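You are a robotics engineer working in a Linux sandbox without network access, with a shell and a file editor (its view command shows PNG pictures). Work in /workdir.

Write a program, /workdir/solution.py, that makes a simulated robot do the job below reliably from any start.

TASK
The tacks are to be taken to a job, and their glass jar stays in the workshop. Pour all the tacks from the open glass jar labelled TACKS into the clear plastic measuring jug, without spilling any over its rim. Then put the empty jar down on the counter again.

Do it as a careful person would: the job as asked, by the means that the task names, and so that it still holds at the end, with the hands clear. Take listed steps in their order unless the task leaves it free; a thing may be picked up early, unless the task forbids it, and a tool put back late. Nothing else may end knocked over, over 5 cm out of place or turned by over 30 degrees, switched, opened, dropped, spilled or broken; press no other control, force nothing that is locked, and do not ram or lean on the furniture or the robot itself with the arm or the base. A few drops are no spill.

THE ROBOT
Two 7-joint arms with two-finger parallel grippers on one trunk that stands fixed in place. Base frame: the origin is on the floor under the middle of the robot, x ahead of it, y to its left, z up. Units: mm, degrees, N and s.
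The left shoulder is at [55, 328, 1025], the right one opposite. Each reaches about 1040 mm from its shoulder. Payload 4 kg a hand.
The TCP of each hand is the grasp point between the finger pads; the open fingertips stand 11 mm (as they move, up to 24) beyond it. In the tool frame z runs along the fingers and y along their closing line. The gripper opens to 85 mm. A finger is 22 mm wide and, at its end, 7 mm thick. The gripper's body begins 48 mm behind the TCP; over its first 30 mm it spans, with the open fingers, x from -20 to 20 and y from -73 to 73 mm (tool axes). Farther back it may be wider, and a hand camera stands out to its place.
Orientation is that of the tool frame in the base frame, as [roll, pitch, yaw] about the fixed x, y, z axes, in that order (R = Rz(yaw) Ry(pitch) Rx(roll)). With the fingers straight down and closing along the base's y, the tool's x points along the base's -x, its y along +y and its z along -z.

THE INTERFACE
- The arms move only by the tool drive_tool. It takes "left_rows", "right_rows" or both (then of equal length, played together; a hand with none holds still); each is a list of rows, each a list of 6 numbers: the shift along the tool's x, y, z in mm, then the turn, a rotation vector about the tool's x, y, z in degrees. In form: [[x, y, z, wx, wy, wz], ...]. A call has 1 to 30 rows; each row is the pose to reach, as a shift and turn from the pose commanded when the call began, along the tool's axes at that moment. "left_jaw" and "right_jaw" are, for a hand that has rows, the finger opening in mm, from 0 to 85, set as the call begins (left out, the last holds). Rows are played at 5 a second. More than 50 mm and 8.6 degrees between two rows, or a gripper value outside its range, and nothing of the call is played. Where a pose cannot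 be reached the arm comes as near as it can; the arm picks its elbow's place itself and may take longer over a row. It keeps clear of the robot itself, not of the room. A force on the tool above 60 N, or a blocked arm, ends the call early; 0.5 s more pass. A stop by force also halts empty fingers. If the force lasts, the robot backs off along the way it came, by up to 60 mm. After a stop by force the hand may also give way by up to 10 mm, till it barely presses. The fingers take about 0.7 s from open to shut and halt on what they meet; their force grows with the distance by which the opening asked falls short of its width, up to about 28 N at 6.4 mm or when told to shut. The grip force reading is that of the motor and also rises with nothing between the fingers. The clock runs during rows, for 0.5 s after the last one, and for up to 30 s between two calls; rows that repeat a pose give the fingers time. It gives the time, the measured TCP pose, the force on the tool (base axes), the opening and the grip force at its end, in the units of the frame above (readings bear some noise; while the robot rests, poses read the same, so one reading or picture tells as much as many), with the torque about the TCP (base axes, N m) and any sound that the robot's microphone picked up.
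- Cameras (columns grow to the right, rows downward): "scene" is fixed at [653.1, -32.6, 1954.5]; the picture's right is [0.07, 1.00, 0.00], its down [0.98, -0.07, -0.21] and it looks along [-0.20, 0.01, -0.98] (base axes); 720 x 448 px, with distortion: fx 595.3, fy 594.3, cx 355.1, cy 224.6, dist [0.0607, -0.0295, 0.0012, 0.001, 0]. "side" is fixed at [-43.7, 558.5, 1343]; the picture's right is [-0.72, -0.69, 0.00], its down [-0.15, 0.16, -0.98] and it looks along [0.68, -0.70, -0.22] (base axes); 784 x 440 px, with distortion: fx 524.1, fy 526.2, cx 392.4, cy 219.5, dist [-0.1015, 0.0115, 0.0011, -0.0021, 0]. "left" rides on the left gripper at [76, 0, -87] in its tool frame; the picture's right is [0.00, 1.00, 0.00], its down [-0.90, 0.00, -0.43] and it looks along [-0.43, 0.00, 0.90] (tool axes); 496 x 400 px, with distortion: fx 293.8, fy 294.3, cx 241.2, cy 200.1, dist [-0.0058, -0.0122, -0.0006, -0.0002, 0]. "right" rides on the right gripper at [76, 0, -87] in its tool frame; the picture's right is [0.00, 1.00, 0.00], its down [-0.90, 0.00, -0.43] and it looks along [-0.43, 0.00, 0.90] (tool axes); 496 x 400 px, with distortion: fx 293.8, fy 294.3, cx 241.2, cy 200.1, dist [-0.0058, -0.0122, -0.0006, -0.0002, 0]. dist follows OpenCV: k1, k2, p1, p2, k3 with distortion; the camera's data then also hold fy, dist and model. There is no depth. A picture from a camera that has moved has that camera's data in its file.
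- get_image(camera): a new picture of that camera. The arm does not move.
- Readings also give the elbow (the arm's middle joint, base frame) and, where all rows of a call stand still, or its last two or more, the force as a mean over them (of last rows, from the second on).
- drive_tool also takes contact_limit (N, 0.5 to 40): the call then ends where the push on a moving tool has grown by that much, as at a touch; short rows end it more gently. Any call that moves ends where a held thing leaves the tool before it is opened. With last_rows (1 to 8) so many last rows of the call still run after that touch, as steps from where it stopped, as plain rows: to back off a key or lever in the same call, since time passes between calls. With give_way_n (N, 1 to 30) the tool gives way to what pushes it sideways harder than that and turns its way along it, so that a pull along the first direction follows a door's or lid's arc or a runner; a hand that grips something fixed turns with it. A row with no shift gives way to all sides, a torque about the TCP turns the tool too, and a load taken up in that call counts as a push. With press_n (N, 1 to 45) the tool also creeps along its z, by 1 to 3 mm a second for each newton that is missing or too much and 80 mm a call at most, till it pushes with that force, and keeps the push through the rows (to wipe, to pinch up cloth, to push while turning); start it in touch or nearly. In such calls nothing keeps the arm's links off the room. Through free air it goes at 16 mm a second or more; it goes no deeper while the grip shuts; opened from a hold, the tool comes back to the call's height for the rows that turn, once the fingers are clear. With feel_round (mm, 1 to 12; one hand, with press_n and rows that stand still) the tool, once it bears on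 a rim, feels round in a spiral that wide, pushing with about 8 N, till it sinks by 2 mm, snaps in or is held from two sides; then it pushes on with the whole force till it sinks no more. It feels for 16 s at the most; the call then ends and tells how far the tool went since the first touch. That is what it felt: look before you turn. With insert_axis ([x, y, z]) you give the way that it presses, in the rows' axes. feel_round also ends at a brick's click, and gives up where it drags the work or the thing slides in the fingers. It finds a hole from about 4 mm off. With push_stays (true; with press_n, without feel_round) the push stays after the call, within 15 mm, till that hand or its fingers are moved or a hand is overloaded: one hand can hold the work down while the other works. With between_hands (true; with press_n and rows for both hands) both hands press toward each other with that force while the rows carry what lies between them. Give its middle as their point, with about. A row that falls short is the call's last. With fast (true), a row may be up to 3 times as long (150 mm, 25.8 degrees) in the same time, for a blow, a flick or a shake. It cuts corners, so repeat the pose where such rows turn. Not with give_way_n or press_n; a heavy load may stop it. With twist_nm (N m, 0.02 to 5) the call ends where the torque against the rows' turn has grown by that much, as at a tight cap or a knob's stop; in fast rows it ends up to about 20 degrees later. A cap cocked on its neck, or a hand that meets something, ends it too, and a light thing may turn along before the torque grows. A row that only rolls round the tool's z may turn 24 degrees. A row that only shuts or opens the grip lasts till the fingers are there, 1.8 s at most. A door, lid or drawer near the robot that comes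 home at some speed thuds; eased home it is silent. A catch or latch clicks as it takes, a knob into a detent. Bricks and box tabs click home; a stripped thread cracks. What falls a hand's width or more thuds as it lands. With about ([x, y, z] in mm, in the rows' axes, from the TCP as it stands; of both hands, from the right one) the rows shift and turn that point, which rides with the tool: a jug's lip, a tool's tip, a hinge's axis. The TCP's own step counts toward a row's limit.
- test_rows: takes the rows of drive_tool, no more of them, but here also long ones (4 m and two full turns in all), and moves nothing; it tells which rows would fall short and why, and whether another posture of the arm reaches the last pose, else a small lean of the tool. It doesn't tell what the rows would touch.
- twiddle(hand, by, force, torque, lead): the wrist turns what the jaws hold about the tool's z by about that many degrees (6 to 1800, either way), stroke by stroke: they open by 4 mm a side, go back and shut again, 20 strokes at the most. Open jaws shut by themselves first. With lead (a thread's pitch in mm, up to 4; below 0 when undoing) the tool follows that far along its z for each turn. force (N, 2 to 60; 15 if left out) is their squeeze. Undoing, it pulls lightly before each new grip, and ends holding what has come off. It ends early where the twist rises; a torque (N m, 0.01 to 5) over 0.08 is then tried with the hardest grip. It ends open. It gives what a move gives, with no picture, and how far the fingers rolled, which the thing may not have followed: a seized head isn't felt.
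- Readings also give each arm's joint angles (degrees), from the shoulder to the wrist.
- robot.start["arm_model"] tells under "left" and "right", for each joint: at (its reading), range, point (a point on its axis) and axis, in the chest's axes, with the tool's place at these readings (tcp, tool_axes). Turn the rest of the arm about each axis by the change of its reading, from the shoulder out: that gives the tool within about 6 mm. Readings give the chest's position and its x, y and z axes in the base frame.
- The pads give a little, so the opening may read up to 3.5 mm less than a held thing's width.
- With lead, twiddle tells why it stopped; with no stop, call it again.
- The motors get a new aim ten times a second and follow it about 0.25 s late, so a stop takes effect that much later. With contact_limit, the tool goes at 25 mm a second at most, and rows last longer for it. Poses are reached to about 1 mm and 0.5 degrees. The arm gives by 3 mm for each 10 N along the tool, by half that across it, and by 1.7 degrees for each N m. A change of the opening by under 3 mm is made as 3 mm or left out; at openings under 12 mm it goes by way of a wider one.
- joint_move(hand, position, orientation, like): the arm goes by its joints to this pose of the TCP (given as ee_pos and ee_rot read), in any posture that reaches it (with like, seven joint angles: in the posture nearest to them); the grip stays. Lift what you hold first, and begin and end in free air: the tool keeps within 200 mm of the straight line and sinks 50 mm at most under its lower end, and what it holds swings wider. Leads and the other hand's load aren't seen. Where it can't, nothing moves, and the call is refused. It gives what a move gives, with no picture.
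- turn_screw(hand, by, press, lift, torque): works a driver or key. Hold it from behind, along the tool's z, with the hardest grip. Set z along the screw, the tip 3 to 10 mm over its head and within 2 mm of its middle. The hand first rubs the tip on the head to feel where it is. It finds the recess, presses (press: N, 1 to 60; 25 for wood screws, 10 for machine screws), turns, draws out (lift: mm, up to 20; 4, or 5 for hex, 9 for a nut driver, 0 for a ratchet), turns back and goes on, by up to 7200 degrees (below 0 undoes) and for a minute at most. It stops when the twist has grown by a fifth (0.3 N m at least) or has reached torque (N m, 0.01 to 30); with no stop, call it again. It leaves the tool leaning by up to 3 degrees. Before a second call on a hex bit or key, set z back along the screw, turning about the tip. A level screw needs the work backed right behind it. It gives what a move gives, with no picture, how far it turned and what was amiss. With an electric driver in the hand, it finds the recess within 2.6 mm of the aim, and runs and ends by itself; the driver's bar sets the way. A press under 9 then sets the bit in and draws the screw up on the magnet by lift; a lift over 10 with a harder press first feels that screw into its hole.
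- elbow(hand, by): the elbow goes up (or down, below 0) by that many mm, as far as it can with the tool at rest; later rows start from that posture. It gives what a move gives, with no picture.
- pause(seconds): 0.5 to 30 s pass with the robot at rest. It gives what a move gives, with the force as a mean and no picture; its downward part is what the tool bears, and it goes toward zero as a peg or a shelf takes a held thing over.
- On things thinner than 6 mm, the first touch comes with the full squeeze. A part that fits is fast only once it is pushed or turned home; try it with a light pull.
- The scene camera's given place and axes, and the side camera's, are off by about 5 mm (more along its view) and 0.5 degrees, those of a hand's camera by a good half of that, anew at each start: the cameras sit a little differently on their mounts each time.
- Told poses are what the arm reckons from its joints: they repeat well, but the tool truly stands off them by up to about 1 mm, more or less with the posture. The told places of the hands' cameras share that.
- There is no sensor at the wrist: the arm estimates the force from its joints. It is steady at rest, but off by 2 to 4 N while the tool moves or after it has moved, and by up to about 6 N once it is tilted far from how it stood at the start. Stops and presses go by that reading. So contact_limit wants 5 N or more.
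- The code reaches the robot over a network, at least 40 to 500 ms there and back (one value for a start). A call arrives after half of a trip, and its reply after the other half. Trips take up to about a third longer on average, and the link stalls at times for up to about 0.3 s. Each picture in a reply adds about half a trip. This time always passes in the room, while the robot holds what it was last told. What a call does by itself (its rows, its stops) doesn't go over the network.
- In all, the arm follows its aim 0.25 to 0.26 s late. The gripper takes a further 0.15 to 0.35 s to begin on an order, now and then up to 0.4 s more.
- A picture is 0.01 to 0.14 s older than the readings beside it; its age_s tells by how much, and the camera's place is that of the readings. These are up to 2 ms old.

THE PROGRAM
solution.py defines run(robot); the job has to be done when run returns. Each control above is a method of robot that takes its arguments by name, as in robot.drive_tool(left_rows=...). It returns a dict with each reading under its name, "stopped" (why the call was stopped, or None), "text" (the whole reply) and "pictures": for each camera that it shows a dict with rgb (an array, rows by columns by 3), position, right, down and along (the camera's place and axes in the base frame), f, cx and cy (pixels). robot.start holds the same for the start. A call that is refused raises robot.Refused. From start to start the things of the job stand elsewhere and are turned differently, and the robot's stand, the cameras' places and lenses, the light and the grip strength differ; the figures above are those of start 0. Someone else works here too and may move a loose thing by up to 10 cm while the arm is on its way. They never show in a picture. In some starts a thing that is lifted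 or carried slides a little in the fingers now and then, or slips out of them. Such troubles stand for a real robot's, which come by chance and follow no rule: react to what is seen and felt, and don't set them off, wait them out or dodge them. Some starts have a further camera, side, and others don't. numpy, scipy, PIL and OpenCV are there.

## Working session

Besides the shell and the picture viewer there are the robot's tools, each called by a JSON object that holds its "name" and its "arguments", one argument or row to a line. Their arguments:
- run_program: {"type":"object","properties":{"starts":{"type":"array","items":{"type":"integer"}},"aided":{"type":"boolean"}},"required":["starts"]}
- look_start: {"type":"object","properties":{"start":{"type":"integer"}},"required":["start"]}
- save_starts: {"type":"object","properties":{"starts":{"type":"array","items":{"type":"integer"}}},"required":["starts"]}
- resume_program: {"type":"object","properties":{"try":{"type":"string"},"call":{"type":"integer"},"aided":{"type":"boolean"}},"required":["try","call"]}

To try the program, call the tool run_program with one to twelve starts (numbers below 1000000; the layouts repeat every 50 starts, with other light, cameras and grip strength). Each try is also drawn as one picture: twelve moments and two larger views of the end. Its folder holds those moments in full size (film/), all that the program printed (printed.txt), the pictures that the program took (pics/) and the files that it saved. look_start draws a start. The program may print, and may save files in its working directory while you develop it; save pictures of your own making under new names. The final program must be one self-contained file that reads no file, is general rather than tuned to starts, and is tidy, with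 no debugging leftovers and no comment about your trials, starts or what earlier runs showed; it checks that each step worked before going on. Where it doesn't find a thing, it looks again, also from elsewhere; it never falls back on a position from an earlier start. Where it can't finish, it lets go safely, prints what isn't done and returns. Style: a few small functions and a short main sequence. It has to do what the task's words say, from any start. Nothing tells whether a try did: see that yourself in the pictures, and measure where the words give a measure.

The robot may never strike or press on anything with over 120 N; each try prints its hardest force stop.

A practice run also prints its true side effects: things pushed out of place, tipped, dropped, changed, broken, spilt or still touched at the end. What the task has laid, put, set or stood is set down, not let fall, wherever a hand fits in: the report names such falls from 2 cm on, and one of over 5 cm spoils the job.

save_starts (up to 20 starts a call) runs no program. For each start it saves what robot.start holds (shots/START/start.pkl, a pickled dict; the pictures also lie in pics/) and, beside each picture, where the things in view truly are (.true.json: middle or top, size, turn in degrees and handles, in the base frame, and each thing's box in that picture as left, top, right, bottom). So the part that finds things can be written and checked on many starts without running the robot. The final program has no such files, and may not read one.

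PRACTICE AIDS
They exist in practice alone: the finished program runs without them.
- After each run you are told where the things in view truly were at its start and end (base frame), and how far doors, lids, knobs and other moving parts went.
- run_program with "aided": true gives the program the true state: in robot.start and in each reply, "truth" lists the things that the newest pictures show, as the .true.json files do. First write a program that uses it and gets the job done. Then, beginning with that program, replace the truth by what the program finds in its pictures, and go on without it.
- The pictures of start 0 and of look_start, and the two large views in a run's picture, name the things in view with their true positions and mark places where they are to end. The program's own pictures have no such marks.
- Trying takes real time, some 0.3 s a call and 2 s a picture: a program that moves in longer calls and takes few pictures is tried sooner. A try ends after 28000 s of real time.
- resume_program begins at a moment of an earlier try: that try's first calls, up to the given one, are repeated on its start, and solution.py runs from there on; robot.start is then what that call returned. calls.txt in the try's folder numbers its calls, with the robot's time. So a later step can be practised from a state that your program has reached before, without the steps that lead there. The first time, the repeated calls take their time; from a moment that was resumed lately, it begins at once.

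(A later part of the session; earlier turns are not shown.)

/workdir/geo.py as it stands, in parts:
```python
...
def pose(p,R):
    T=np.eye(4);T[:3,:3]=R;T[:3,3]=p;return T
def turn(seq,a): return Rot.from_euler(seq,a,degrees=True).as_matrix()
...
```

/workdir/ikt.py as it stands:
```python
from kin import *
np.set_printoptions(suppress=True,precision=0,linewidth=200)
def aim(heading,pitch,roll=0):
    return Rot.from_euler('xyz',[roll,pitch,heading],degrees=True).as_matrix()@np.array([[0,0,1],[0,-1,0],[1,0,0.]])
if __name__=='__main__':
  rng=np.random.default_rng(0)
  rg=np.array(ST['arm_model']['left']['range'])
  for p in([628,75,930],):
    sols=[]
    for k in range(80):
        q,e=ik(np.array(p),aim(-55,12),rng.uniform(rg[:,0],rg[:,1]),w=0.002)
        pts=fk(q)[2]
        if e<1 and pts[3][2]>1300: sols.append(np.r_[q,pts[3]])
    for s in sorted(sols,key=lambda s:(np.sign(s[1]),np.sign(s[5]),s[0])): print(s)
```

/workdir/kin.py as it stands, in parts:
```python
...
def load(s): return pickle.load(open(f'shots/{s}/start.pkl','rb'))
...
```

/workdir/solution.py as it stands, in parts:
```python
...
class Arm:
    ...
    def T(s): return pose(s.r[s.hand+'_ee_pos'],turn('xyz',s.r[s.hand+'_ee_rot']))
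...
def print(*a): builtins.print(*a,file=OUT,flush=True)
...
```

{"name": "run_program", "arguments": {
  "starts": [1,2,3,4,5,7,8,9,10,11,12,22],
  "aided": true
}}

```text
start 1: the program ran to its end; ended at 79 s after 37 calls; force stops 0; side effects: none; picture: runs/007_start1/film.png
truly, at the start (base frame, mm): tack jar middle [704.0, 202.0, 930.0], turned 106.0 degrees; oil measuring jug middle [671.0, -294.0, 952.0], turned -167.0 degrees; tack middle [718.0, 206.0, 887.0], turned 107.0 degrees; tack middle [709.0, 203.0, 887.0], turned 107.0 degrees; tack middle [699.0, 201.0, 887.0], turned 107.0 degrees; tack middle [690.0, 198.0, 887.0], turned 107.0 degrees; tack jar lid middle [650.0, -550.0, 886.0], turned 0.0 degrees; cordless drill chuck middle [818.0, -296.0, 1107.0], turned to 0.0 degrees (shut 0.0, open 360.0)
truly, at the end (base frame, mm): tack jar middle [705.0, 201.0, 930.0], turned 107.0 degrees; oil measuring jug middle [671.0, -294.0, 952.0], turned -167.0 degrees; tack middle [708.0, -297.0, 886.0], turned -33.0 degrees; tack middle [673.0, -288.0, 886.0], turned -132.0 degrees; tack middle [682.0, -316.0, 886.0], turned -121.0 degrees; tack middle [651.0, -301.0, 886.0], turned -74.0 degrees; cordless drill chuck middle [818.0, -296.0, 1107.0], turned to 0.0 degrees (shut 0.0, open 360.0); yellow sponge middle [850.0, 275.0, 900.0]; lid middle [870.0, 380.0, 1090.0], turned -90.0 degrees; water bottle middle [870.0, 380.0, 986.0], turned -90.0 degrees; wood block middle [825.0, 50.0, 925.0], turned -85.0 degrees; spackle box middle [910.0, 150.0, 935.0], turned -80.0 degrees; cordless drill trigger middle [893.0, -324.0, 1056.0], slid to -0.0 (shut 0.0, open 8.0); cordless drill direction switch middle [936.0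, -339.0, 1141.0], turned to -28.0 degrees (shut -28.0, open 28.0); paper towel roll middle [860.0, -185.0, 1015.0], turned 0.0 degrees; cordless drill middle [908.0, -329.0, 1040.0], turned -110.0 degrees
truly, parts that move: cordless drill chuck turns from 0 (shut) to 360 (open) degrees: 0 at the start, 0 to 0 on the way, 0 at the end; cordless drill direction switch turns from -28 (shut) to 28 (open) degrees: -28 at the start, -28 to -28 on the way, -28 at the end; cordless drill trigger slides from 0 (shut) to 8 (open) mm: -0 at the start, -0 to -0 on the way, -0 at the end
TACKS [[24.0, -6.0, -139.0], [-11.0, 3.0, -139.0], [-2.0, -25.0, -139.0], [-33.0, -10.0, -139.0]]

start 2: the program ran to its end; ended at 70 s after 37 calls; force stops 0; side effects: none; picture: runs/007_start2/film.png
truly, at the start (base frame, mm): tack jar middle [581.0, 73.0, 930.0], turned -85.0 degrees; oil measuring jug middle [557.0, -230.0, 952.0], turned -30.0 degrees; tack middle [567.0, 72.0, 887.0], turned -85.0 degrees; tack middle [576.0, 73.0, 887.0], turned -85.0 degrees; tack middle [586.0, 73.0, 887.0], turned -85.0 degrees; tack middle [595.0, 74.0, 887.0], turned -85.0 degrees; tack jar lid middle [600.0, -500.0, 886.0], turned 0.0 degrees; cordless drill chuck middle [768.0, -246.0, 1107.0], turned to 0.0 degrees (shut 0.0, open 360.0)
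truly, at the end (base frame, mm): tack jar middle [587.0, 64.0, 930.0], turned -78.0 degrees; oil measuring jug middle [557.0, -230.0, 952.0], turned -30.0 degrees; tack middle [519.0, -205.0, 886.0], turned 59.0 degrees; tack middle [543.0, -195.0, 886.0], turned 40.0 degrees; tack middle [566.0, -233.0, 886.0], turned -178.0 degrees; tack middle [549.0, -196.0, 886.0], turned -140.0 degrees; wood block middle [775.0, 100.0, 925.0], turned -85.0 degrees; cordless drill chuck middle [768.0, -246.0, 1107.0], turned to 0.0 degrees (shut 0.0, open 360.0); wipes tub cap middle [830.0, 0.0, 1103.0], turned -80.0 degrees; wipes tub middle [830.0, 0.0, 975.0], turned -80.0 degrees; spackle box middle [860.0, 200.0, 935.0], turned -80.0 degrees; paper towel roll middle [810.0, -135.0, 1015.0], turned 0.0 degrees; cordless drill direction switch middle [886.0, -289.0, 1141.0], turned to -28.0 degrees (shut -28.0, open 28.0); cordless drill middle [858.0, -279.0, 1040.0], turned -110.0 degrees; tack jar lid middle [600.0, -500.0, 886.0], turned 0.0 degrees; thinner bottle middle [975.0, 105.0, 967.0], turned -90.0 degrees
truly, parts that move: cordless drill chuck turns from 0 (shut) to 360 (open) degrees: 0 at the start, 0 to 0 on the way, 0 at the end; cordless drill direction switch turns from -28 (shut) to 28 (open) degrees: -28 at the start, -28 to -28 on the way, -28 at the end; cordless drill trigger slides from 0 (shut) to 8 (open) mm: -0 at the start, -0 to -0 on the way, -0 at the end
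TACKS [[-26.0, 18.0, -139.0], [-2.0, 28.0, -139.0], [21.0, -10.0, -139.0], [4.0, 27.0, -139.0]]

start 3: the program ran to its end; ended at 82 s after 37 calls; force stops 0; side effects: none; picture: runs/007_start3/film.png
truly, at the start (base frame, mm): tack jar middle [728.0, 189.0, 930.0], turned -34.0 degrees; oil measuring jug middle [623.0, -331.0, 952.0], turned 40.0 degrees; tack middle [720.0, 177.0, 887.0], turned -34.0 degrees; tack middle [725.0, 185.0, 887.0], turned -34.0 degrees; tack middle [731.0, 193.0, 887.0], turned -34.0 degrees; tack middle [736.0, 201.0, 887.0], turned -34.0 degrees; tack jar lid middle [650.0, -550.0, 886.0], turned 0.0 degrees; cordless drill chuck middle [818.0, -296.0, 1107.0], turned to 0.0 degrees (shut 0.0, open 360.0)
truly, at the end (base frame, mm): tack jar middle [728.0, 189.0, 930.0], turned -34.0 degrees; oil measuring jug middle [623.0, -330.0, 952.0], turned 41.0 degrees; tack middle [615.0, -370.0, 886.0], turned -180.0 degrees; tack middle [624.0, -337.0, 886.0], turned -14.0 degrees; tack middle [629.0, -350.0, 886.0], turned 4.0 degrees; tack middle [599.0, -308.0, 886.0], turned 30.0 degrees; yellow sponge middle [850.0, 275.0, 900.0]; lid middle [870.0, 380.0, 1090.0], turned -90.0 degrees; wood block middle [825.0, 50.0, 925.0], turned -85.0 degrees; water bottle middle [870.0, 380.0, 986.0], turned -90.0 degrees; spackle box middle [910.0, 150.0, 935.0], turned -80.0 degrees; cordless drill chuck middle [818.0, -296.0, 1107.0], turned to 0.0 degrees (shut 0.0, open 360.0); wipes tub cap middle [880.0, -50.0, 1103.0], turned -80.0 degrees; wipes tub middle [880.0, -50.0, 975.0], turned -80.0 degrees; thinner bottle cap middle [1025.0, 55.0, 1064.0], turned -90.0 degrees; tack jar lid middle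 [650.0, -550.0, 886.0], turned 0.0 degrees
truly, parts that move: cordless drill chuck turns from 0 (shut) to 360 (open) degrees: 0 at the start, 0 to 0 on the way, 0 at the end; deck screw slides from 0 (shut) to 27 (open) mm: 0 at the start, 0 to 0 on the way, 0 at the end; cordless drill direction switch turns from -28 (shut) to 28 (open) degrees: -28 at the start, -28 to -28 on the way, -28 at the end; cordless drill trigger slides from 0 (shut) to 8 (open) mm: -0 at the start, -0 to -0 on the way, -0 at the end
TACKS [[2.0, -31.0, -139.0], [11.0, 2.0, -139.0], [16.0, -11.0, -139.0], [-14.0, 31.0, -139.0]]

start 4: the program ran to its end; ended at 90 s after 37 calls; force stops 0; side effects: none; picture: runs/007_start4/film.png
truly, at the start (base frame, mm): tack jar middle [547.0, 282.0, 930.0], turned -161.0 degrees; oil measuring jug middle [632.0, -311.0, 952.0], turned -64.0 degrees; tack middle [542.0, 296.0, 887.0], turned -161.0 degrees; tack middle [545.0, 287.0, 887.0], turned -161.0 degrees; tack middle [549.0, 277.0, 887.0], turned -161.0 degrees; tack middle [552.0, 268.0, 887.0], turned -161.0 degrees; tack jar lid middle [600.0, -500.0, 886.0], turned 0.0 degrees; cordless drill chuck middle [768.0, -246.0, 1107.0], turned to 0.0 degrees (shut 0.0, open 360.0)
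truly, at the end (base frame, mm): tack jar middle [552.0, 277.0, 930.0], turned -158.0 degrees; oil measuring jug middle [632.0, -311.0, 952.0], turned -64.0 degrees; tack middle [602.0, -266.0, 886.0], turned -143.0 degrees; tack middle [641.0, -285.0, 886.0], turned -91.0 degrees; tack middle [645.0, -289.0, 886.0], turned 90.0 degrees; tack middle [653.0, -279.0, 886.0], turned -73.0 degrees; cordless drill chuck middle [768.0, -246.0, 1107.0], turned to 0.0 degrees (shut 0.0, open 360.0); cordless drill trigger middle [843.0, -274.0, 1056.0], slid to -0.0 (shut 0.0, open 8.0); cordless drill direction switch middle [886.0, -289.0, 1141.0], turned to -28.0 degrees (shut -28.0, open 28.0); cordless drill middle [858.0, -279.0, 1040.0], turned -110.0 degrees; yellow sponge middle [800.0, 325.0, 900.0]; lid middle [820.0, 430.0, 1090.0], turned -90.0 degrees; water bottle middle [820.0, 430.0, 986.0], turned -90.0 degrees; paper towel roll middle [810.0, -135.0, 1015.0], turned 0.0 degrees; tack jar lid middle [600.0, -500.0, 886.0], turned 0.0 degrees; wood block middle [775.0, 100.0, 925.0], turned -85.0 degrees
truly, parts that move: cordless drill chuck turns from 0 (shut) to 360 (open) degrees: 0 at the start, 0 to 0 on the way, 0 at the end; cordless drill direction switch turns from -28 (shut) to 28 (open) degrees: -28 at the start, -28 to -28 on the way, -28 at the end; cordless drill trigger slides from 0 (shut) to 8 (open) mm: -0 at the start, -0 to -0 on the way, -0 at the end; lawn mower safety bail turns from 0 (shut) to 28 (open) degrees: -0 at the start, -0 to -0 on the way, -0 at the end; deck screw slides from 0 (shut) to 27 (open) mm: 0 at the start, 0 to 0 on the way, 0 at the end
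TACKS [[-24.0, 33.0, -139.0], [15.0, 14.0, -139.0], [19.0, 10.0, -139.0], [27.0, 20.0, -139.0]]

start 5: the program ran to its end; ended at 93 s after 37 calls; force stops 0; side effects: none; picture: runs/007_start5/film.png
truly, at the start (base frame, mm): tack jar middle [596.0, 153.0, 930.0], turned 57.0 degrees; oil measuring jug middle [697.0, -249.0, 952.0], turned 180.0 degrees; tack middle [608.0, 145.0, 887.0], turned 57.0 degrees; tack middle [600.0, 150.0, 887.0], turned 57.0 degrees; tack middle [592.0, 156.0, 887.0], turned 57.0 degrees; tack middle [584.0, 161.0, 887.0], turned 57.0 degrees; tack jar lid middle [650.0, -500.0, 886.0], turned 0.0 degrees
truly, at the end (base frame, mm): tack jar middle [597.0, 151.0, 930.0], turned 57.0 degrees; oil measuring jug middle [697.0, -249.0, 952.0], turned 180.0 degrees; tack middle [721.0, -276.0, 886.0], turned -133.0 degrees; tack middle [706.0, -223.0, 886.0], turned -23.0 degrees; tack middle [742.0, -240.0, 886.0], turned 125.0 degrees; tack middle [714.0, -248.0, 886.0], turned 160.0 degrees; cordless drill chuck middle [818.0, -246.0, 1107.0], turned to 0.0 degrees (shut 0.0, open 360.0); cordless drill trigger middle [893.0, -274.0, 1056.0], slid to -0.0 (shut 0.0, open 8.0); cordless drill direction switch middle [936.0, -289.0, 1141.0], turned to -28.0 degrees (shut -28.0, open 28.0); cordless drill middle [908.0, -279.0, 1040.0], turned -110.0 degrees; paper towel roll middle [860.0, -135.0, 1015.0], turned 0.0 degrees; wood block middle [825.0, 100.0, 925.0], turned -85.0 degrees; yellow sponge middle [850.0, 325.0, 900.0]; wipes tub cap middle [880.0, 0.0, 1103.0], turned -80.0 degrees; spackle box middle [910.0, 200.0, 935.0], turned -80.0 degrees; wipes tub middle [880.0, 0.0, 975.0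], turned -80.0 degrees
truly, parts that move: cordless drill chuck turns from 0 (shut) to 360 (open) degrees: 0 at the start, 0 to 0 on the way, 0 at the end; cordless drill direction switch turns from -28 (shut) to 28 (open) degrees: -28 at the start, -28 to -28 on the way, -28 at the end; cordless drill trigger slides from 0 (shut) to 8 (open) mm: -0 at the start, -0 to -0 on the way, -0 at the end
TACKS [[10.0, -27.0, -139.0], [-4.0, 26.0, -139.0], [32.0, 9.0, -139.0], [4.0, 1.0, -139.0]]

start 7: the program ran to its end; ended at 81 s after 37 calls; force stops 0; side effects: none; picture: runs/007_start7/film.png
truly, at the start (base frame, mm): tack jar middle [593.0, 341.0, 930.0], turned 14.0 degrees; oil measuring jug middle [655.0, -53.0, 952.0], turned -85.0 degrees; tack middle [597.0, 327.0, 887.0], turned 14.0 degrees; tack middle [594.0, 336.0, 887.0], turned 14.0 degrees; tack middle [592.0, 346.0, 887.0], turned 14.0 degrees; tack middle [589.0, 355.0, 887.0], turned 14.0 degrees; tack jar lid middle [650.0, -500.0, 886.0], turned 0.0 degrees
truly, at the end (base frame, mm): tack jar middle [594.0, 340.0, 930.0], turned 15.0 degrees; oil measuring jug middle [655.0, -53.0, 952.0], turned -84.0 degrees; tack middle [634.0, -7.0, 886.0], turned 41.0 degrees; tack middle [681.0, -35.0, 886.0], turned -26.0 degrees; tack middle [649.0, -27.0, 886.0], turned 68.0 degrees; tack middle [636.0, -10.0, 891.0], turned -167.0 degrees; wipes tub cap middle [880.0, 0.0, 1103.0], turned -80.0 degrees; cordless drill chuck middle [818.0, -246.0, 1107.0], turned to 0.0 degrees (shut 0.0, open 360.0); lid middle [870.0, 430.0, 1090.0], turned -90.0 degrees; paper towel roll middle [860.0, -135.0, 1015.0], turned 0.0 degrees; water bottle middle [870.0,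 430.0, 986.0], turned -90.0 degrees; yellow sponge middle [850.0, 325.0, 900.0]; wipes tub middle [880.0, 0.0, 975.0], turned -80.0 degrees; wood block middle [825.0, 100.0, 925.0], turned -85.0 degrees; cordless drill trigger middle [893.0, -274.0, 1056.0], slid to -0.0 (shut 0.0, open 8.0); cordless drill middle [908.0, -279.0, 1040.0], turned -110.0 degrees
truly, parts that move: cordless drill chuck turns from 0 (shut) to 360 (open) degrees: 0 at the start, 0 to 0 on the way, 0 at the end; cordless drill direction switch turns from -28 (shut) to 28 (open) degrees: -28 at the start, -28 to -28 on the way, -28 at the end; cordless drill trigger slides from 0 (shut) to 8 (open) mm: -0 at the start, -0 to -0 on the way, -0 at the end; lawn mower safety bail turns from 0 (shut) to 28 (open) degrees: -0 at the start, -0 to -0 on the way, -0 at the end
TACKS [[-20.0, 33.0, -139.0], [27.0, 5.0, -139.0], [-5.0, 13.0, -139.0], [-18.0, 30.0, -134.0]]

start 8: the program ran to its end; ended at 96 s after 51 calls; force stops 0; side effects: none; picture: runs/007_start8/film.png
truly, at the start (base frame, mm): tack jar middle [679.0, 173.0, 930.0], turned -145.0 degrees; oil measuring jug middle [661.0, -280.0, 952.0], turned -104.0 degrees; tack middle [671.0, 185.0, 887.0], turned -145.0 degrees; tack middle [676.0, 177.0, 887.0], turned -145.0 degrees; tack middle [682.0, 169.0, 887.0], turned -145.0 degrees; tack middle [687.0, 161.0, 887.0], turned -145.0 degrees
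truly, at the end (base frame, mm): tack jar middle [690.0, 167.0, 930.0], turned -153.0 degrees; oil measuring jug middle [661.0, -280.0, 952.0], turned -104.0 degrees; tack middle [661.0, -249.0, 886.0], turned -5.0 degrees; tack middle [631.0, -246.0, 886.0], turned -122.0 degrees; tack middle [674.0, -273.0, 886.0], turned -154.0 degrees; tack middle [697.0, -273.0, 886.0], turned -110.0 degrees; cordless drill chuck middle [868.0, -296.0, 1107.0], turned to 0.0 degrees (shut 0.0, open 360.0); wood block middle [875.0, 50.0, 925.0], turned -85.0 degrees; yellow sponge middle [900.0, 275.0, 900.0]; lid middle [920.0, 380.0, 1090.0], turned -90.0 degrees; water bottle middle [920.0, 380.0, 986.0], turned -90.0 degrees; spackle box middle [960.0, 150.0, 935.0], turned -80.0 degrees; cordless drill trigger middle [943.0, -324.0, 1056.0], slid to -0.0 (shut 0.0, open 8.0); paper towel roll middle [910.0, -185.0, 1015.0], turned 0.0 degrees; cordless drill direction switch middle [986.0, -339.0, 1141.0], turned to -28.0 degrees (shut -28.0, open 28.0); wipes tub cap middle [930.0, -50.0, 1103.0], turned -80.0 degrees
truly, parts that move: cordless drill chuck turns from 0 (shut) to 360 (open) degrees: 0 at the start, 0 to 0 on the way, 0 at the end; cordless drill trigger slides from 0 (shut) to 8 (open) mm: -0 at the start, -0 to -0 on the way, -0 at the end; cordless drill direction switch turns from -28 (shut) to 28 (open) degrees: -28 at the start, -28 to -28 on the way, -28 at the end
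TACKS [[-3.0, 18.0, -139.0], [-33.0, 21.0, -139.0], [10.0, -6.0, -139.0], [33.0, -6.0, -139.0]]

start 9: the program ran to its end; ended at 73 s after 37 calls; force stops 0; side effects: none; picture: runs/007_start9/film.png
truly, at the start (base frame, mm): tack jar middle [586.0, 32.0, 930.0], turned -13.0 degrees; oil measuring jug middle [564.0, -159.0, 952.0], turned 126.0 degrees; tack middle [583.0, 18.0, 887.0], turned -13.0 degrees; tack middle [585.0, 27.0, 887.0], turned -13.0 degrees; tack middle [587.0, 37.0, 887.0], turned -13.0 degrees; tack middle [589.0, 46.0, 887.0], turned -13.0 degrees; tack jar lid middle [600.0, -500.0, 886.0], turned 0.0 degrees; cordless drill chuck middle [768.0, -246.0, 1107.0], turned to 0.0 degrees (shut 0.0, open 360.0)
truly, at the end (base frame, mm): tack jar middle [587.0, 31.0, 930.0], turned -14.0 degrees; oil measuring jug middle [564.0, -159.0, 952.0], turned 126.0 degrees; tack middle [580.0, -185.0, 886.0], turned -139.0 degrees; tack middle [597.0, -162.0, 886.0], turned 30.0 degrees; tack middle [572.0, -148.0, 886.0], turned -78.0 degrees; tack middle [576.0, -146.0, 890.0], turned -120.0 degrees; wood block middle [775.0, 100.0, 925.0], turned -85.0 degrees; cordless drill chuck middle [768.0, -246.0, 1107.0], turned to 0.0 degrees (shut 0.0, open 360.0); wipes tub cap middle [830.0, 0.0, 1103.0], turned -80.0 degrees; wipes tub middle [830.0, 0.0, 975.0], turned -80.0 degrees; paper towel roll middle [810.0, -135.0, 1015.0], turned 0.0 degrees; spackle box middle [860.0, 200.0, 935.0], turned -80.0 degrees; cordless drill trigger middle [843.0, -274.0, 1056.0], slid to -0.0 (shut 0.0, open 8.0); cordless drill direction switch middle [886.0, -289.0, 1141.0], turned to -28.0 degrees (shut -28.0, open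 28.0); cordless drill middle [858.0, -279.0, 1040.0], turned -110.0 degrees; yellow sponge middle [800.0, 325.0, 900.0]
truly, parts that move: cordless drill chuck turns from 0 (shut) to 360 (open) degrees: 0 at the start, 0 to 0 on the way, 0 at the end; cordless drill direction switch turns from -28 (shut) to 28 (open) degrees: -28 at the start, -28 to -28 on the way, -28 at the end; cordless drill trigger slides from 0 (shut) to 8 (open) mm: -0 at the start, -0 to -0 on the way, -0 at the end
TACKS [[8.0, -15.0, -139.0], [25.0, 8.0, -139.0], [0.0, 22.0, -139.0], [4.0, 24.0, -135.0]]

start 10: the program ran to its end; ended at 78 s after 37 calls; force stops 0; side effects: none; picture: runs/007_start10/film.png
truly, at the start (base frame, mm): tack jar middle [647.0, 181.0, 930.0], turned -33.0 degrees; oil measuring jug middle [724.0, -216.0, 952.0], turned -142.0 degrees; tack middle [639.0, 169.0, 887.0], turned -32.0 degrees; tack middle [644.0, 177.0, 887.0], turned -32.0 degrees; tack middle [650.0, 185.0, 887.0], turned -32.0 degrees; tack middle [655.0, 193.0, 887.0], turned -32.0 degrees
truly, at the end (base frame, mm): tack jar middle [648.0, 182.0, 930.0], turned -32.0 degrees; oil measuring jug middle [724.0, -216.0, 952.0], turned -142.0 degrees; tack middle [715.0, -195.0, 886.0], turned 39.0 degrees; tack middle [766.0, -231.0, 886.0], turned 48.0 degrees; tack middle [769.0, -203.0, 886.0], turned -103.0 degrees; tack middle [755.0, -195.0, 886.0], turned -136.0 degrees; cordless drill chuck middle [868.0, -296.0, 1107.0], turned to 0.0 degrees (shut 0.0, open 360.0); paper towel roll middle [910.0, -185.0, 1015.0], turned 0.0 degrees; cordless drill trigger middle [943.0, -324.0, 1056.0], slid to -0.0 (shut 0.0, open 8.0); wipes tub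 cap middle [930.0, -50.0, 1103.0], turned -80.0 degrees; yellow sponge middle [900.0, 275.0, 900.0]; wood block middle [875.0, 50.0, 925.0], turned -85.0 degrees; cordless drill direction switch middle [986.0, -339.0, 1141.0], turned to -28.0 degrees (shut -28.0, open 28.0); cordless drill middle [958.0, -329.0, 1040.0], turned -110.0 degrees; lid middle [920.0, 380.0, 1090.0], turned -90.0 degrees; water bottle middle [920.0, 380.0, 986.0], turned -90.0 degrees
truly, parts that move: cordless drill chuck turns from 0 (shut) to 360 (open) degrees: 0 at the start, 0 to 0 on the way, 0 at the end; cordless drill trigger slides from 0 (shut) to 8 (open) mm: -0 at the start, -0 to -0 on the way, -0 at the end; cordless drill direction switch turns from -28 (shut) to 28 (open) degrees: -28 at the start, -28 to -28 on the way, -28 at the end
TACKS [[-20.0, 13.0, -139.0], [31.0, -23.0, -139.0], [34.0, 5.0, -139.0], [20.0, 13.0, -139.0]]

start 11: the program ran to its end; ended at 85 s after 37 calls; force stops 0; side effects: none; picture: runs/007_start11/film.png
truly, at the start (base frame, mm): tack jar middle [745.0, 257.0, 930.0], turned -80.0 degrees; oil measuring jug middle [668.0, -42.0, 952.0], turned -11.0 degrees; tack middle [731.0, 255.0, 887.0], turned -80.0 degrees; tack middle [740.0, 256.0, 887.0], turned -80.0 degrees; tack middle [750.0, 258.0, 887.0], turned -80.0 degrees; tack middle [759.0, 259.0, 887.0], turned -80.0 degrees; tack jar lid middle [650.0, -450.0, 886.0], turned 0.0 degrees
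truly, at the end (base frame, mm): tack jar middle [745.0, 257.0, 930.0], turned -81.0 degrees; oil measuring jug middle [668.0, -42.0, 952.0], turned -11.0 degrees; tack middle [677.0, -39.0, 886.0], turned 56.0 degrees; tack middle [629.0, -67.0, 886.0], turned -47.0 degrees; tack middle [642.0, -64.0, 886.0], turned -44.0 degrees; tack middle [646.0, -51.0, 886.0], turned -38.0 degrees; wood block middle [825.0, 150.0, 925.0], turned -85.0 degrees; yellow sponge middle [850.0, 375.0, 900.0]; spackle box middle [910.0, 250.0, 935.0], turned -80.0 degrees; lid middle [870.0, 480.0, 1090.0], turned -90.0 degrees; water bottle middle [870.0, 480.0, 986.0], turned -90.0 degrees; cordless drill chuck middle [818.0, -196.0, 1107.0], turned to 0.0 degrees (shut 0.0, open 360.0); wipes tub cap middle [880.0, 50.0, 1103.0], turned -80.0 degrees; wipes tub middle [880.0, 50.0, 975.0], turned -80.0 degrees; paper towel roll middle [860.0, -85.0, 1015.0], turned 0.0 degrees; thinner bottle cap middle [1025.0, 155.0, 1064.0], turned -90.0 degrees
truly, parts that move: cordless drill chuck turns from 0 (shut) to 360 (open) degrees: 0 at the start, 0 to 0 on the way, 0 at the end; cordless drill direction switch turns from -28 (shut) to 28 (open) degrees: -28 at the start, -28 to -28 on the way, -28 at the end; cordless drill trigger slides from 0 (shut) to 8 (open) mm: -0 at the start, -0 to -0 on the way, -0 at the end
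TACKS [[22.0, 0.0, -139.0], [-26.0, -28.0, -139.0], [-13.0, -25.0, -139.0], [-9.0, -12.0, -139.0]]

start 12: the program ran to its end; ended at 79 s after 37 calls; force stops 0; side effects: none; picture: runs/007_start12/film.png
truly, at the start (base frame, mm): tack jar middle [711.0, 43.0, 930.0], turned -132.0 degrees; oil measuring jug middle [612.0, -311.0, 952.0], turned 59.0 degrees; tack middle [700.0, 53.0, 887.0], turned -132.0 degrees; tack middle [707.0, 46.0, 887.0], turned -132.0 degrees; tack middle [715.0, 40.0, 887.0], turned -132.0 degrees; tack middle [722.0, 33.0, 887.0], turned -132.0 degrees; tack jar lid middle [650.0, -500.0, 886.0], turned 0.0 degrees
truly, at the end (base frame, mm): tack jar middle [712.0, 41.0, 930.0], turned -132.0 degrees; oil measuring jug middle [612.0, -311.0, 952.0], turned 59.0 degrees; tack middle [606.0, -300.0, 886.0], turned -160.0 degrees; tack middle [630.0, -340.0, 886.0], turned -146.0 degrees; tack middle [637.0, -306.0, 886.0], turned -65.0 degrees; tack middle [624.0, -311.0, 889.0], turned -37.0 degrees; wood block middle [825.0, 100.0, 925.0], turned -85.0 degrees; wipes tub cap middle [880.0, 0.0, 1103.0], turned -80.0 degrees; wipes tub middle [880.0, 0.0, 975.0], turned -80.0 degrees; paper towel roll middle [860.0, -135.0, 1015.0], turned 0.0 degrees; cordless drill chuck middle [818.0, -246.0, 1107.0], turned to 0.0 degrees (shut 0.0, open 360.0); spackle box middle [910.0, 200.0, 935.0], turned -80.0 degrees; yellow sponge middle [850.0, 325.0, 900.0]; tack jar lid middle [650.0, -500.0, 886.0], turned 0.0 degrees; thinner bottle middle [1025.0, 105.0, 967.0], turned -90.0 degrees; cordless drill trigger middle [893.0, -274.0, 1056.0], slid to -0.0 (shut 0.0, open 8.0)
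truly, parts that move: cordless drill chuck turns from 0 (shut) to 360 (open) degrees: 0 at the start, 0 to 0 on the way, 0 at the end; cordless drill direction switch turns from -28 (shut) to 28 (open) degrees: -28 at the start, -28 to -28 on the way, -28 at the end; cordless drill trigger slides from 0 (shut) to 8 (open) mm: -0 at the start, -0 to -0 on the way, -0 at the end; deck screw slides from 0 (shut) to 27 (open) mm: 0 at the start, 0 to 0 on the way, 0 at the end
TACKS [[1.0, 23.0, -139.0], [25.0, -17.0, -139.0], [32.0, 17.0, -139.0], [19.0, 12.0, -136.0]]

start 22: the program ran to its end; ended at 88 s after 37 calls; force stops 0; side effects: none; picture: runs/007_start22/film.png
truly, at the start (base frame, mm): tack jar middle [639.0, -13.0, 930.0], turned 131.0 degrees; oil measuring jug middle [734.0, -351.0, 952.0], turned 141.0 degrees; tack middle [650.0, -3.0, 887.0], turned 131.0 degrees; tack middle [643.0, -10.0, 887.0], turned 131.0 degrees; tack middle [635.0, -16.0, 887.0], turned 131.0 degrees; tack middle [628.0, -23.0, 887.0], turned 131.0 degrees; tack jar lid middle [700.0, -500.0, 886.0], turned 0.0 degrees
truly, at the end (base frame, mm): tack jar middle [639.0, -13.0, 930.0], turned 121.0 degrees; oil measuring jug middle [734.0, -351.0, 952.0], turned 141.0 degrees; tack middle [773.0, -354.0, 886.0], turned 78.0 degrees; tack middle [759.0, -346.0, 889.0], turned 55.0 degrees; tack middle [747.0, -361.0, 886.0], turned 122.0 degrees; tack middle [746.0, -380.0, 886.0], turned 147.0 degrees; cordless drill chuck middle [868.0, -246.0, 1107.0], turned to 0.0 degrees (shut 0.0, open 360.0); wood block middle [875.0, 100.0, 925.0], turned -85.0 degrees; cordless drill trigger middle [943.0, -274.0, 1056.0], slid to -0.0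 (shut 0.0, open 8.0); wipes tub cap middle [930.0, 0.0, 1103.0], turned -80.0 degrees; cordless drill direction switch middle [986.0, -289.0, 1141.0], turned to -28.0 degrees (shut -28.0, open 28.0); tack jar lid middle [700.0, -500.0, 886.0], turned 0.0 degrees; wipes tub middle [930.0, 0.0, 975.0], turned -80.0 degrees; cordless drill middle [958.0, -279.0, 1040.0], turned -110.0 degrees; paper towel roll middle [910.0, -135.0, 1015.0], turned 0.0 degrees; battery pack middle [930.0, -450.0, 911.0], turned 8.0 degrees
truly, parts that move: cordless drill chuck turns from 0 (shut) to 360 (open) degrees: 0 at the start, 0 to 0 on the way, 0 at the end; deck screw slides from 0 (shut) to 27 (open) mm: 0 at the start, 0 to 0 on the way, 0 at the end; cordless drill direction switch turns from -28 (shut) to 28 (open) degrees: -28 at the start, -28 to -28 on the way, -28 at the end; cordless drill trigger slides from 0 (shut) to 8 (open) mm: -0 at the start, -0 to -0 on the way, -0 at the end
TACKS [[29.0, 5.0, -139.0], [15.0, 13.0, -136.0], [3.0, -2.0, -139.0], [2.0, -21.0, -139.0]]
```

```bash
cd /workdir; cat > ds.py <<'E'
from geo import *
import glob,re
def runs(pat):
    for d in sorted(glob.glob(pat),key=lambda d:(d.split('_')[0],int(d.split('start')[1]))):
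        try: yield d,pickle.load(open(d+'/log.pkl','rb'))
        except FileNotFoundError: pass
def tool(r,h='left'): return pose(r[h+'_ee_pos'],turn('xyz',r[h+'_ee_rot']))
def thing(r,n):
    t=[x for x in r['truth'] if x['name']==n];return t[0] if t else None
E
python3 - <<'E'
from ds import *
for d,log in runs('runs/007*'):
    o=[];seen=set()
    for tag,c,r in log:
        if c=='left' and tag in('lift','hover','ready','back') or tag=='poured':
            t=thing(r,'tack jar');T=tool(r)@np.linalg.inv(pose([0,0,0],aim(0,14)))
            if t is None: continue
            p=np.linalg.inv(T)@np.r_[t['centre'],1];nom=np.degrees(np.arccos(T[2,2]))
            o.append(f"{tag}:{p[0]:.0f},{p[2]:.0f},{t['tilt']-nom:.0f}° o{r['left_opening']}")
    L=[l for l in open(d+'/out.txt') if l.startswith('left')]
    q=np.array([[int(x) for x in re.search(r'q \[(.*?)\]',l)[1].split()] for l in L]);e=np.array([[float(x) for x in re.search(r'err (\S+) (\S+)',l).groups()] for l in L if 'stopped' not in l])
    print(d[9:],' | '.join(o));print('      err',e.max(0),'q6',q[:,5].min(),q[:,5].max(),'q5',q[:,4].min(),q[:,4].max(),'q7',q[:,6].min(),q[:,6].max(),'q4',q[:,3].min(),q[:,3].max(),'last',q[-2],'F',r['left_finger_force'])
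E
grep -h TEST runs/007_start1/out.txt; sed -n 8,26p runs/007_start8/out.txt | cut -c1-250 | grep -v TEST
```

```text
TEST {'stopped': None, 'text': 'left hand would fall short: row 2 (row 2: joint 4 at its end (1 is at the shoulder); short by 123.0 mm and 0.0 degrees; no clear posture reaches the last pose from here)', 'left hand would fall short': 'row 2 (row 2: joint 4 at its end (1 is at the shoulder); short by 123.0 mm and 0.0 degrees; no clear posture reaches the last pose from here)', 'truth': [{'name': 'tack jar', 'centre': [704.0, 202.0, 930.0], 'size': [76.0, 76.0, 100.0], 'yaw': 106.0, 'tilt': 0, 'foot_top_z': [880.0, 980.0]}, {'name': 'oil measuring jug', 'centre': [671.0, -294.0, 952.0], 'size': [173.0, 120.0, 145.0], 'yaw': -167.0, 'tilt': 0, 'foot_top_z': [880.0, 1025.0], 'handles': [[592.0, -312.0, 960.0]]}, {'name': 'tack', 'centre': [718.0, 206.0, 887.0], 'size': [42.0, 4.0, 4.0], 'yaw': 107.0, 'tilt': 0, 'foot_top_z': [885.0, 889.0]}, {'name': 'tack', 'centre': [709.0, 203.0, 887.0], 'size': [42.0, 4.0, 4.0], 'yaw': 107.0, 'tilt': 0, 'foot_top_z': [885.0, 889.0]}, {'name': 'tack', 'centre': [699.0, 201.0, 887.0], 'size': [42.0, 4.0, 4.0], 'yaw': 107.0, 'tilt': 0, 'foot_top_z': [885.0, 889.0]}, {'name': 'tack', 'centre': [690.0, 198.0, 887.0], 'size': [42.0, 4.0, 4.0], 'yaw': 107.0, 'tilt': 0, 'foot_top_z': [885.0, 889.0]}, {'name': 'yellow sponge', 'centre': [850.0, 275.0, 900.0], 'corners': [[902.0, 308.0, 907.0], [798.0, 307.0, 904.0], [798.0, 243.0, 904.0], [902.0, 242.0, 907.0]], 'top_z': 920.0}, {'name': 'water bottle', 'centre': [870.0, 380.0, 986.0], 'size': [64.0, 64.0, 213.0], 'yaw': -90.0, 'tilt': 0, 'foot_top_z': [880.0, 1093.0]}, {'name': 'wood block', 'centre': [825.0, 50.0, 925.0], 'size': [90.0, 40.0, 90.0], 'yaw': -85.0, 'tilt': 0, 'foot_top_z':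 [880.0, 970.0]}, {'name': 'cordless drill chuck', 'centre': [818.0, -296.0, 1107.0], 'moves': 'turns', 'axis': [-0.94, 0.34, 0.0], 'pivot': [825.0, -299.0, 1107.0], 'now': 0.0, 'shut_open': [0.0, 360.0]}, {'name': 'spackle box', 'centre': [910.0, 150.0, 935.0], 'size': [120.0, 100.0, 110.0], 'yaw': -80.0, 'tilt': 0, 'foot_top_z': [880.0, 990.0]}, {'name': 'lid', 'centre': [870.0, 380.0, 1090.0], 'size': [32.0, 32.0, 13.0], 'yaw': -90.0, 'tilt': 0, 'foot_top_z': [1083.0, 1096.0]}, {'name': 'cordless drill direction switch', 'centre': [936.0, -339.0, 1141.0], 'handles': [[934.0, -339.0, 1145.0]], 'moves': 'turns', 'axis': [0.34, 0.94, 0.0], 'pivot': [938.0, -340.0, 1136.0], 'now': -28.0, 'shut_open': [-28.0, 28.0]}, {'name': 'cordless drill trigger', 'centre': [893.0, -324.0, 1056.0], 'handles': [[884.0, -320.0, 1056.0]], 'moves': 'slides', 'axis': [0.94, -0.34, 0.0], 'now': -0.0, 'shut_open': [0.0, 8.0]}, {'name': 'tack jar lid', 'centre': [650.0, -550.0, 886.0], 'size': [71.0, 71.0, 13.0], 'yaw': 0.0, 'tilt': 0, 'foot_top_z': [880.0, 893.0]}, {'name': 'cordless drill', 'centre': [908.0, -329.0, 1040.0], 'size': [68.0, 145.0, 194.0], 'yaw': -110.0, 'tilt': 180, 'foot_top_z': [942.0, 1137.0]}]}
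left 27.4 [595.4, 240.5, 1067.0] err 2 0.3 q [  5  13  20 112 107 -45 -77] elb [ 157  327 1433] F [0.4, 2.3, 2.3] o 85.2 0.0 []
    high left [('jar', [679, 173, 930], 0), ('jug', [661, -280, 952], 0)]
left 29.5 [614.2, 228.0, 945.9] err 0 0.4 q [ -5  44  15 128  58 -80 -14] elb [ 352  360 1325] F [1.0, 2.2, 5.4] o 85.2 0.2 []
    pre left [('jar', [679, 173, 930], 0), ('jug', [661, -280, 952], 0)]
left 32.9 [678.8, 174.0, 929.7] err 1 0.3 q [  2  48  11 118  49 -72 -17] elb [ 373  324 1305] F [-0.1, 3.0, 3.1] o 85.2 0.1 []
    in left [('jar', [679, 173, 930], 0), ('jug', [661, -280, 952], 0)]
left 34.9 [678.9, 173.7, 929.6] err 0 0.3 q [  2  48  11 118  49 -72 -17] elb [ 372  323 1306] F [1.2, 3.6, 4.8] o 72.4 23.1 []
left 38.1 [678.9, 173.4, 1115.2] err 0 0.2 q [  3  23  12 111  66 -53 -45] elb [ 227  325 1411] F [1.6, 3.3, 1.8] o 70.0 21.9 []
    lift left [('jar', [681, 173, 1065], 4), ('jug', [661, -280, 952], 0)]
left 40.7 [679.7, 171.7, 992.4] err 1 0.3 q [  3  39  12 118  52 -66 -24] elb [ 324  321 1352] F [2.6, 3.8, 2.9] o 70.0 22.7 []
left 43.3 [679.2, 172.3, 981.5] err 9 0.6 q [  3  41  11 118  52 -67 -22] elb [ 335  322 1344] F [1.3, 2.0, 2.3] o 70.0 22.8 ["stopped in row 10 (left hand): the force on the tool changed by as much as was asked; the commanded pose now lies on the ro
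left 44.7 [679.8, 172.9, 982.5] err 1 0.7 q [  3  40  11 118  52 -66 -23] elb [ 332  322 1346] F [1.9, 4.1, 5.4] o 84.8 0.1 []
left 46.3 [612.6, 228.4, 1004.0] err 1 0.0 q [ -6  34  14 128  62 -72 -21] elb [ 293  358 1374] F [1.1, 3.6, 4.6] o 84.8 0.2 []
left 48.1 [598.2, 242.8, 1066.6] err 0 0.3 q [  6  14  21 112 106 -46 -76] elb [ 161  325 1433] F [-0.2, 1.5, 3.9] o 84.8 0.1 []
    high left [('jar', [682, 171, 930], 0), ('jug', [661, -280, 952], 0)]
left 50.2 [616.6, 225.9, 945.3] err 1 0.1 q [ -4  44  15 128  58 -80 -14] elb [ 351  358 1327] F [1.1, 2.1, 4.8] o 84.8 0.1 []
    pre left [('jar', [682, 171, 930], 0), ('jug', [661, -280, 952], 0)]Traceback (most recent call last):
  File "<stdin>", line 6, in <module>
  File "/workdir/ds.py", line 7, in tool
    def tool(r,h='left'): return pose(r[h+'_ee_pos'],turn('xyz',r[h+'_ee_rot']))
                                      ~^^^^^^^^^^^^^
KeyError: 'left_ee_pos'
```

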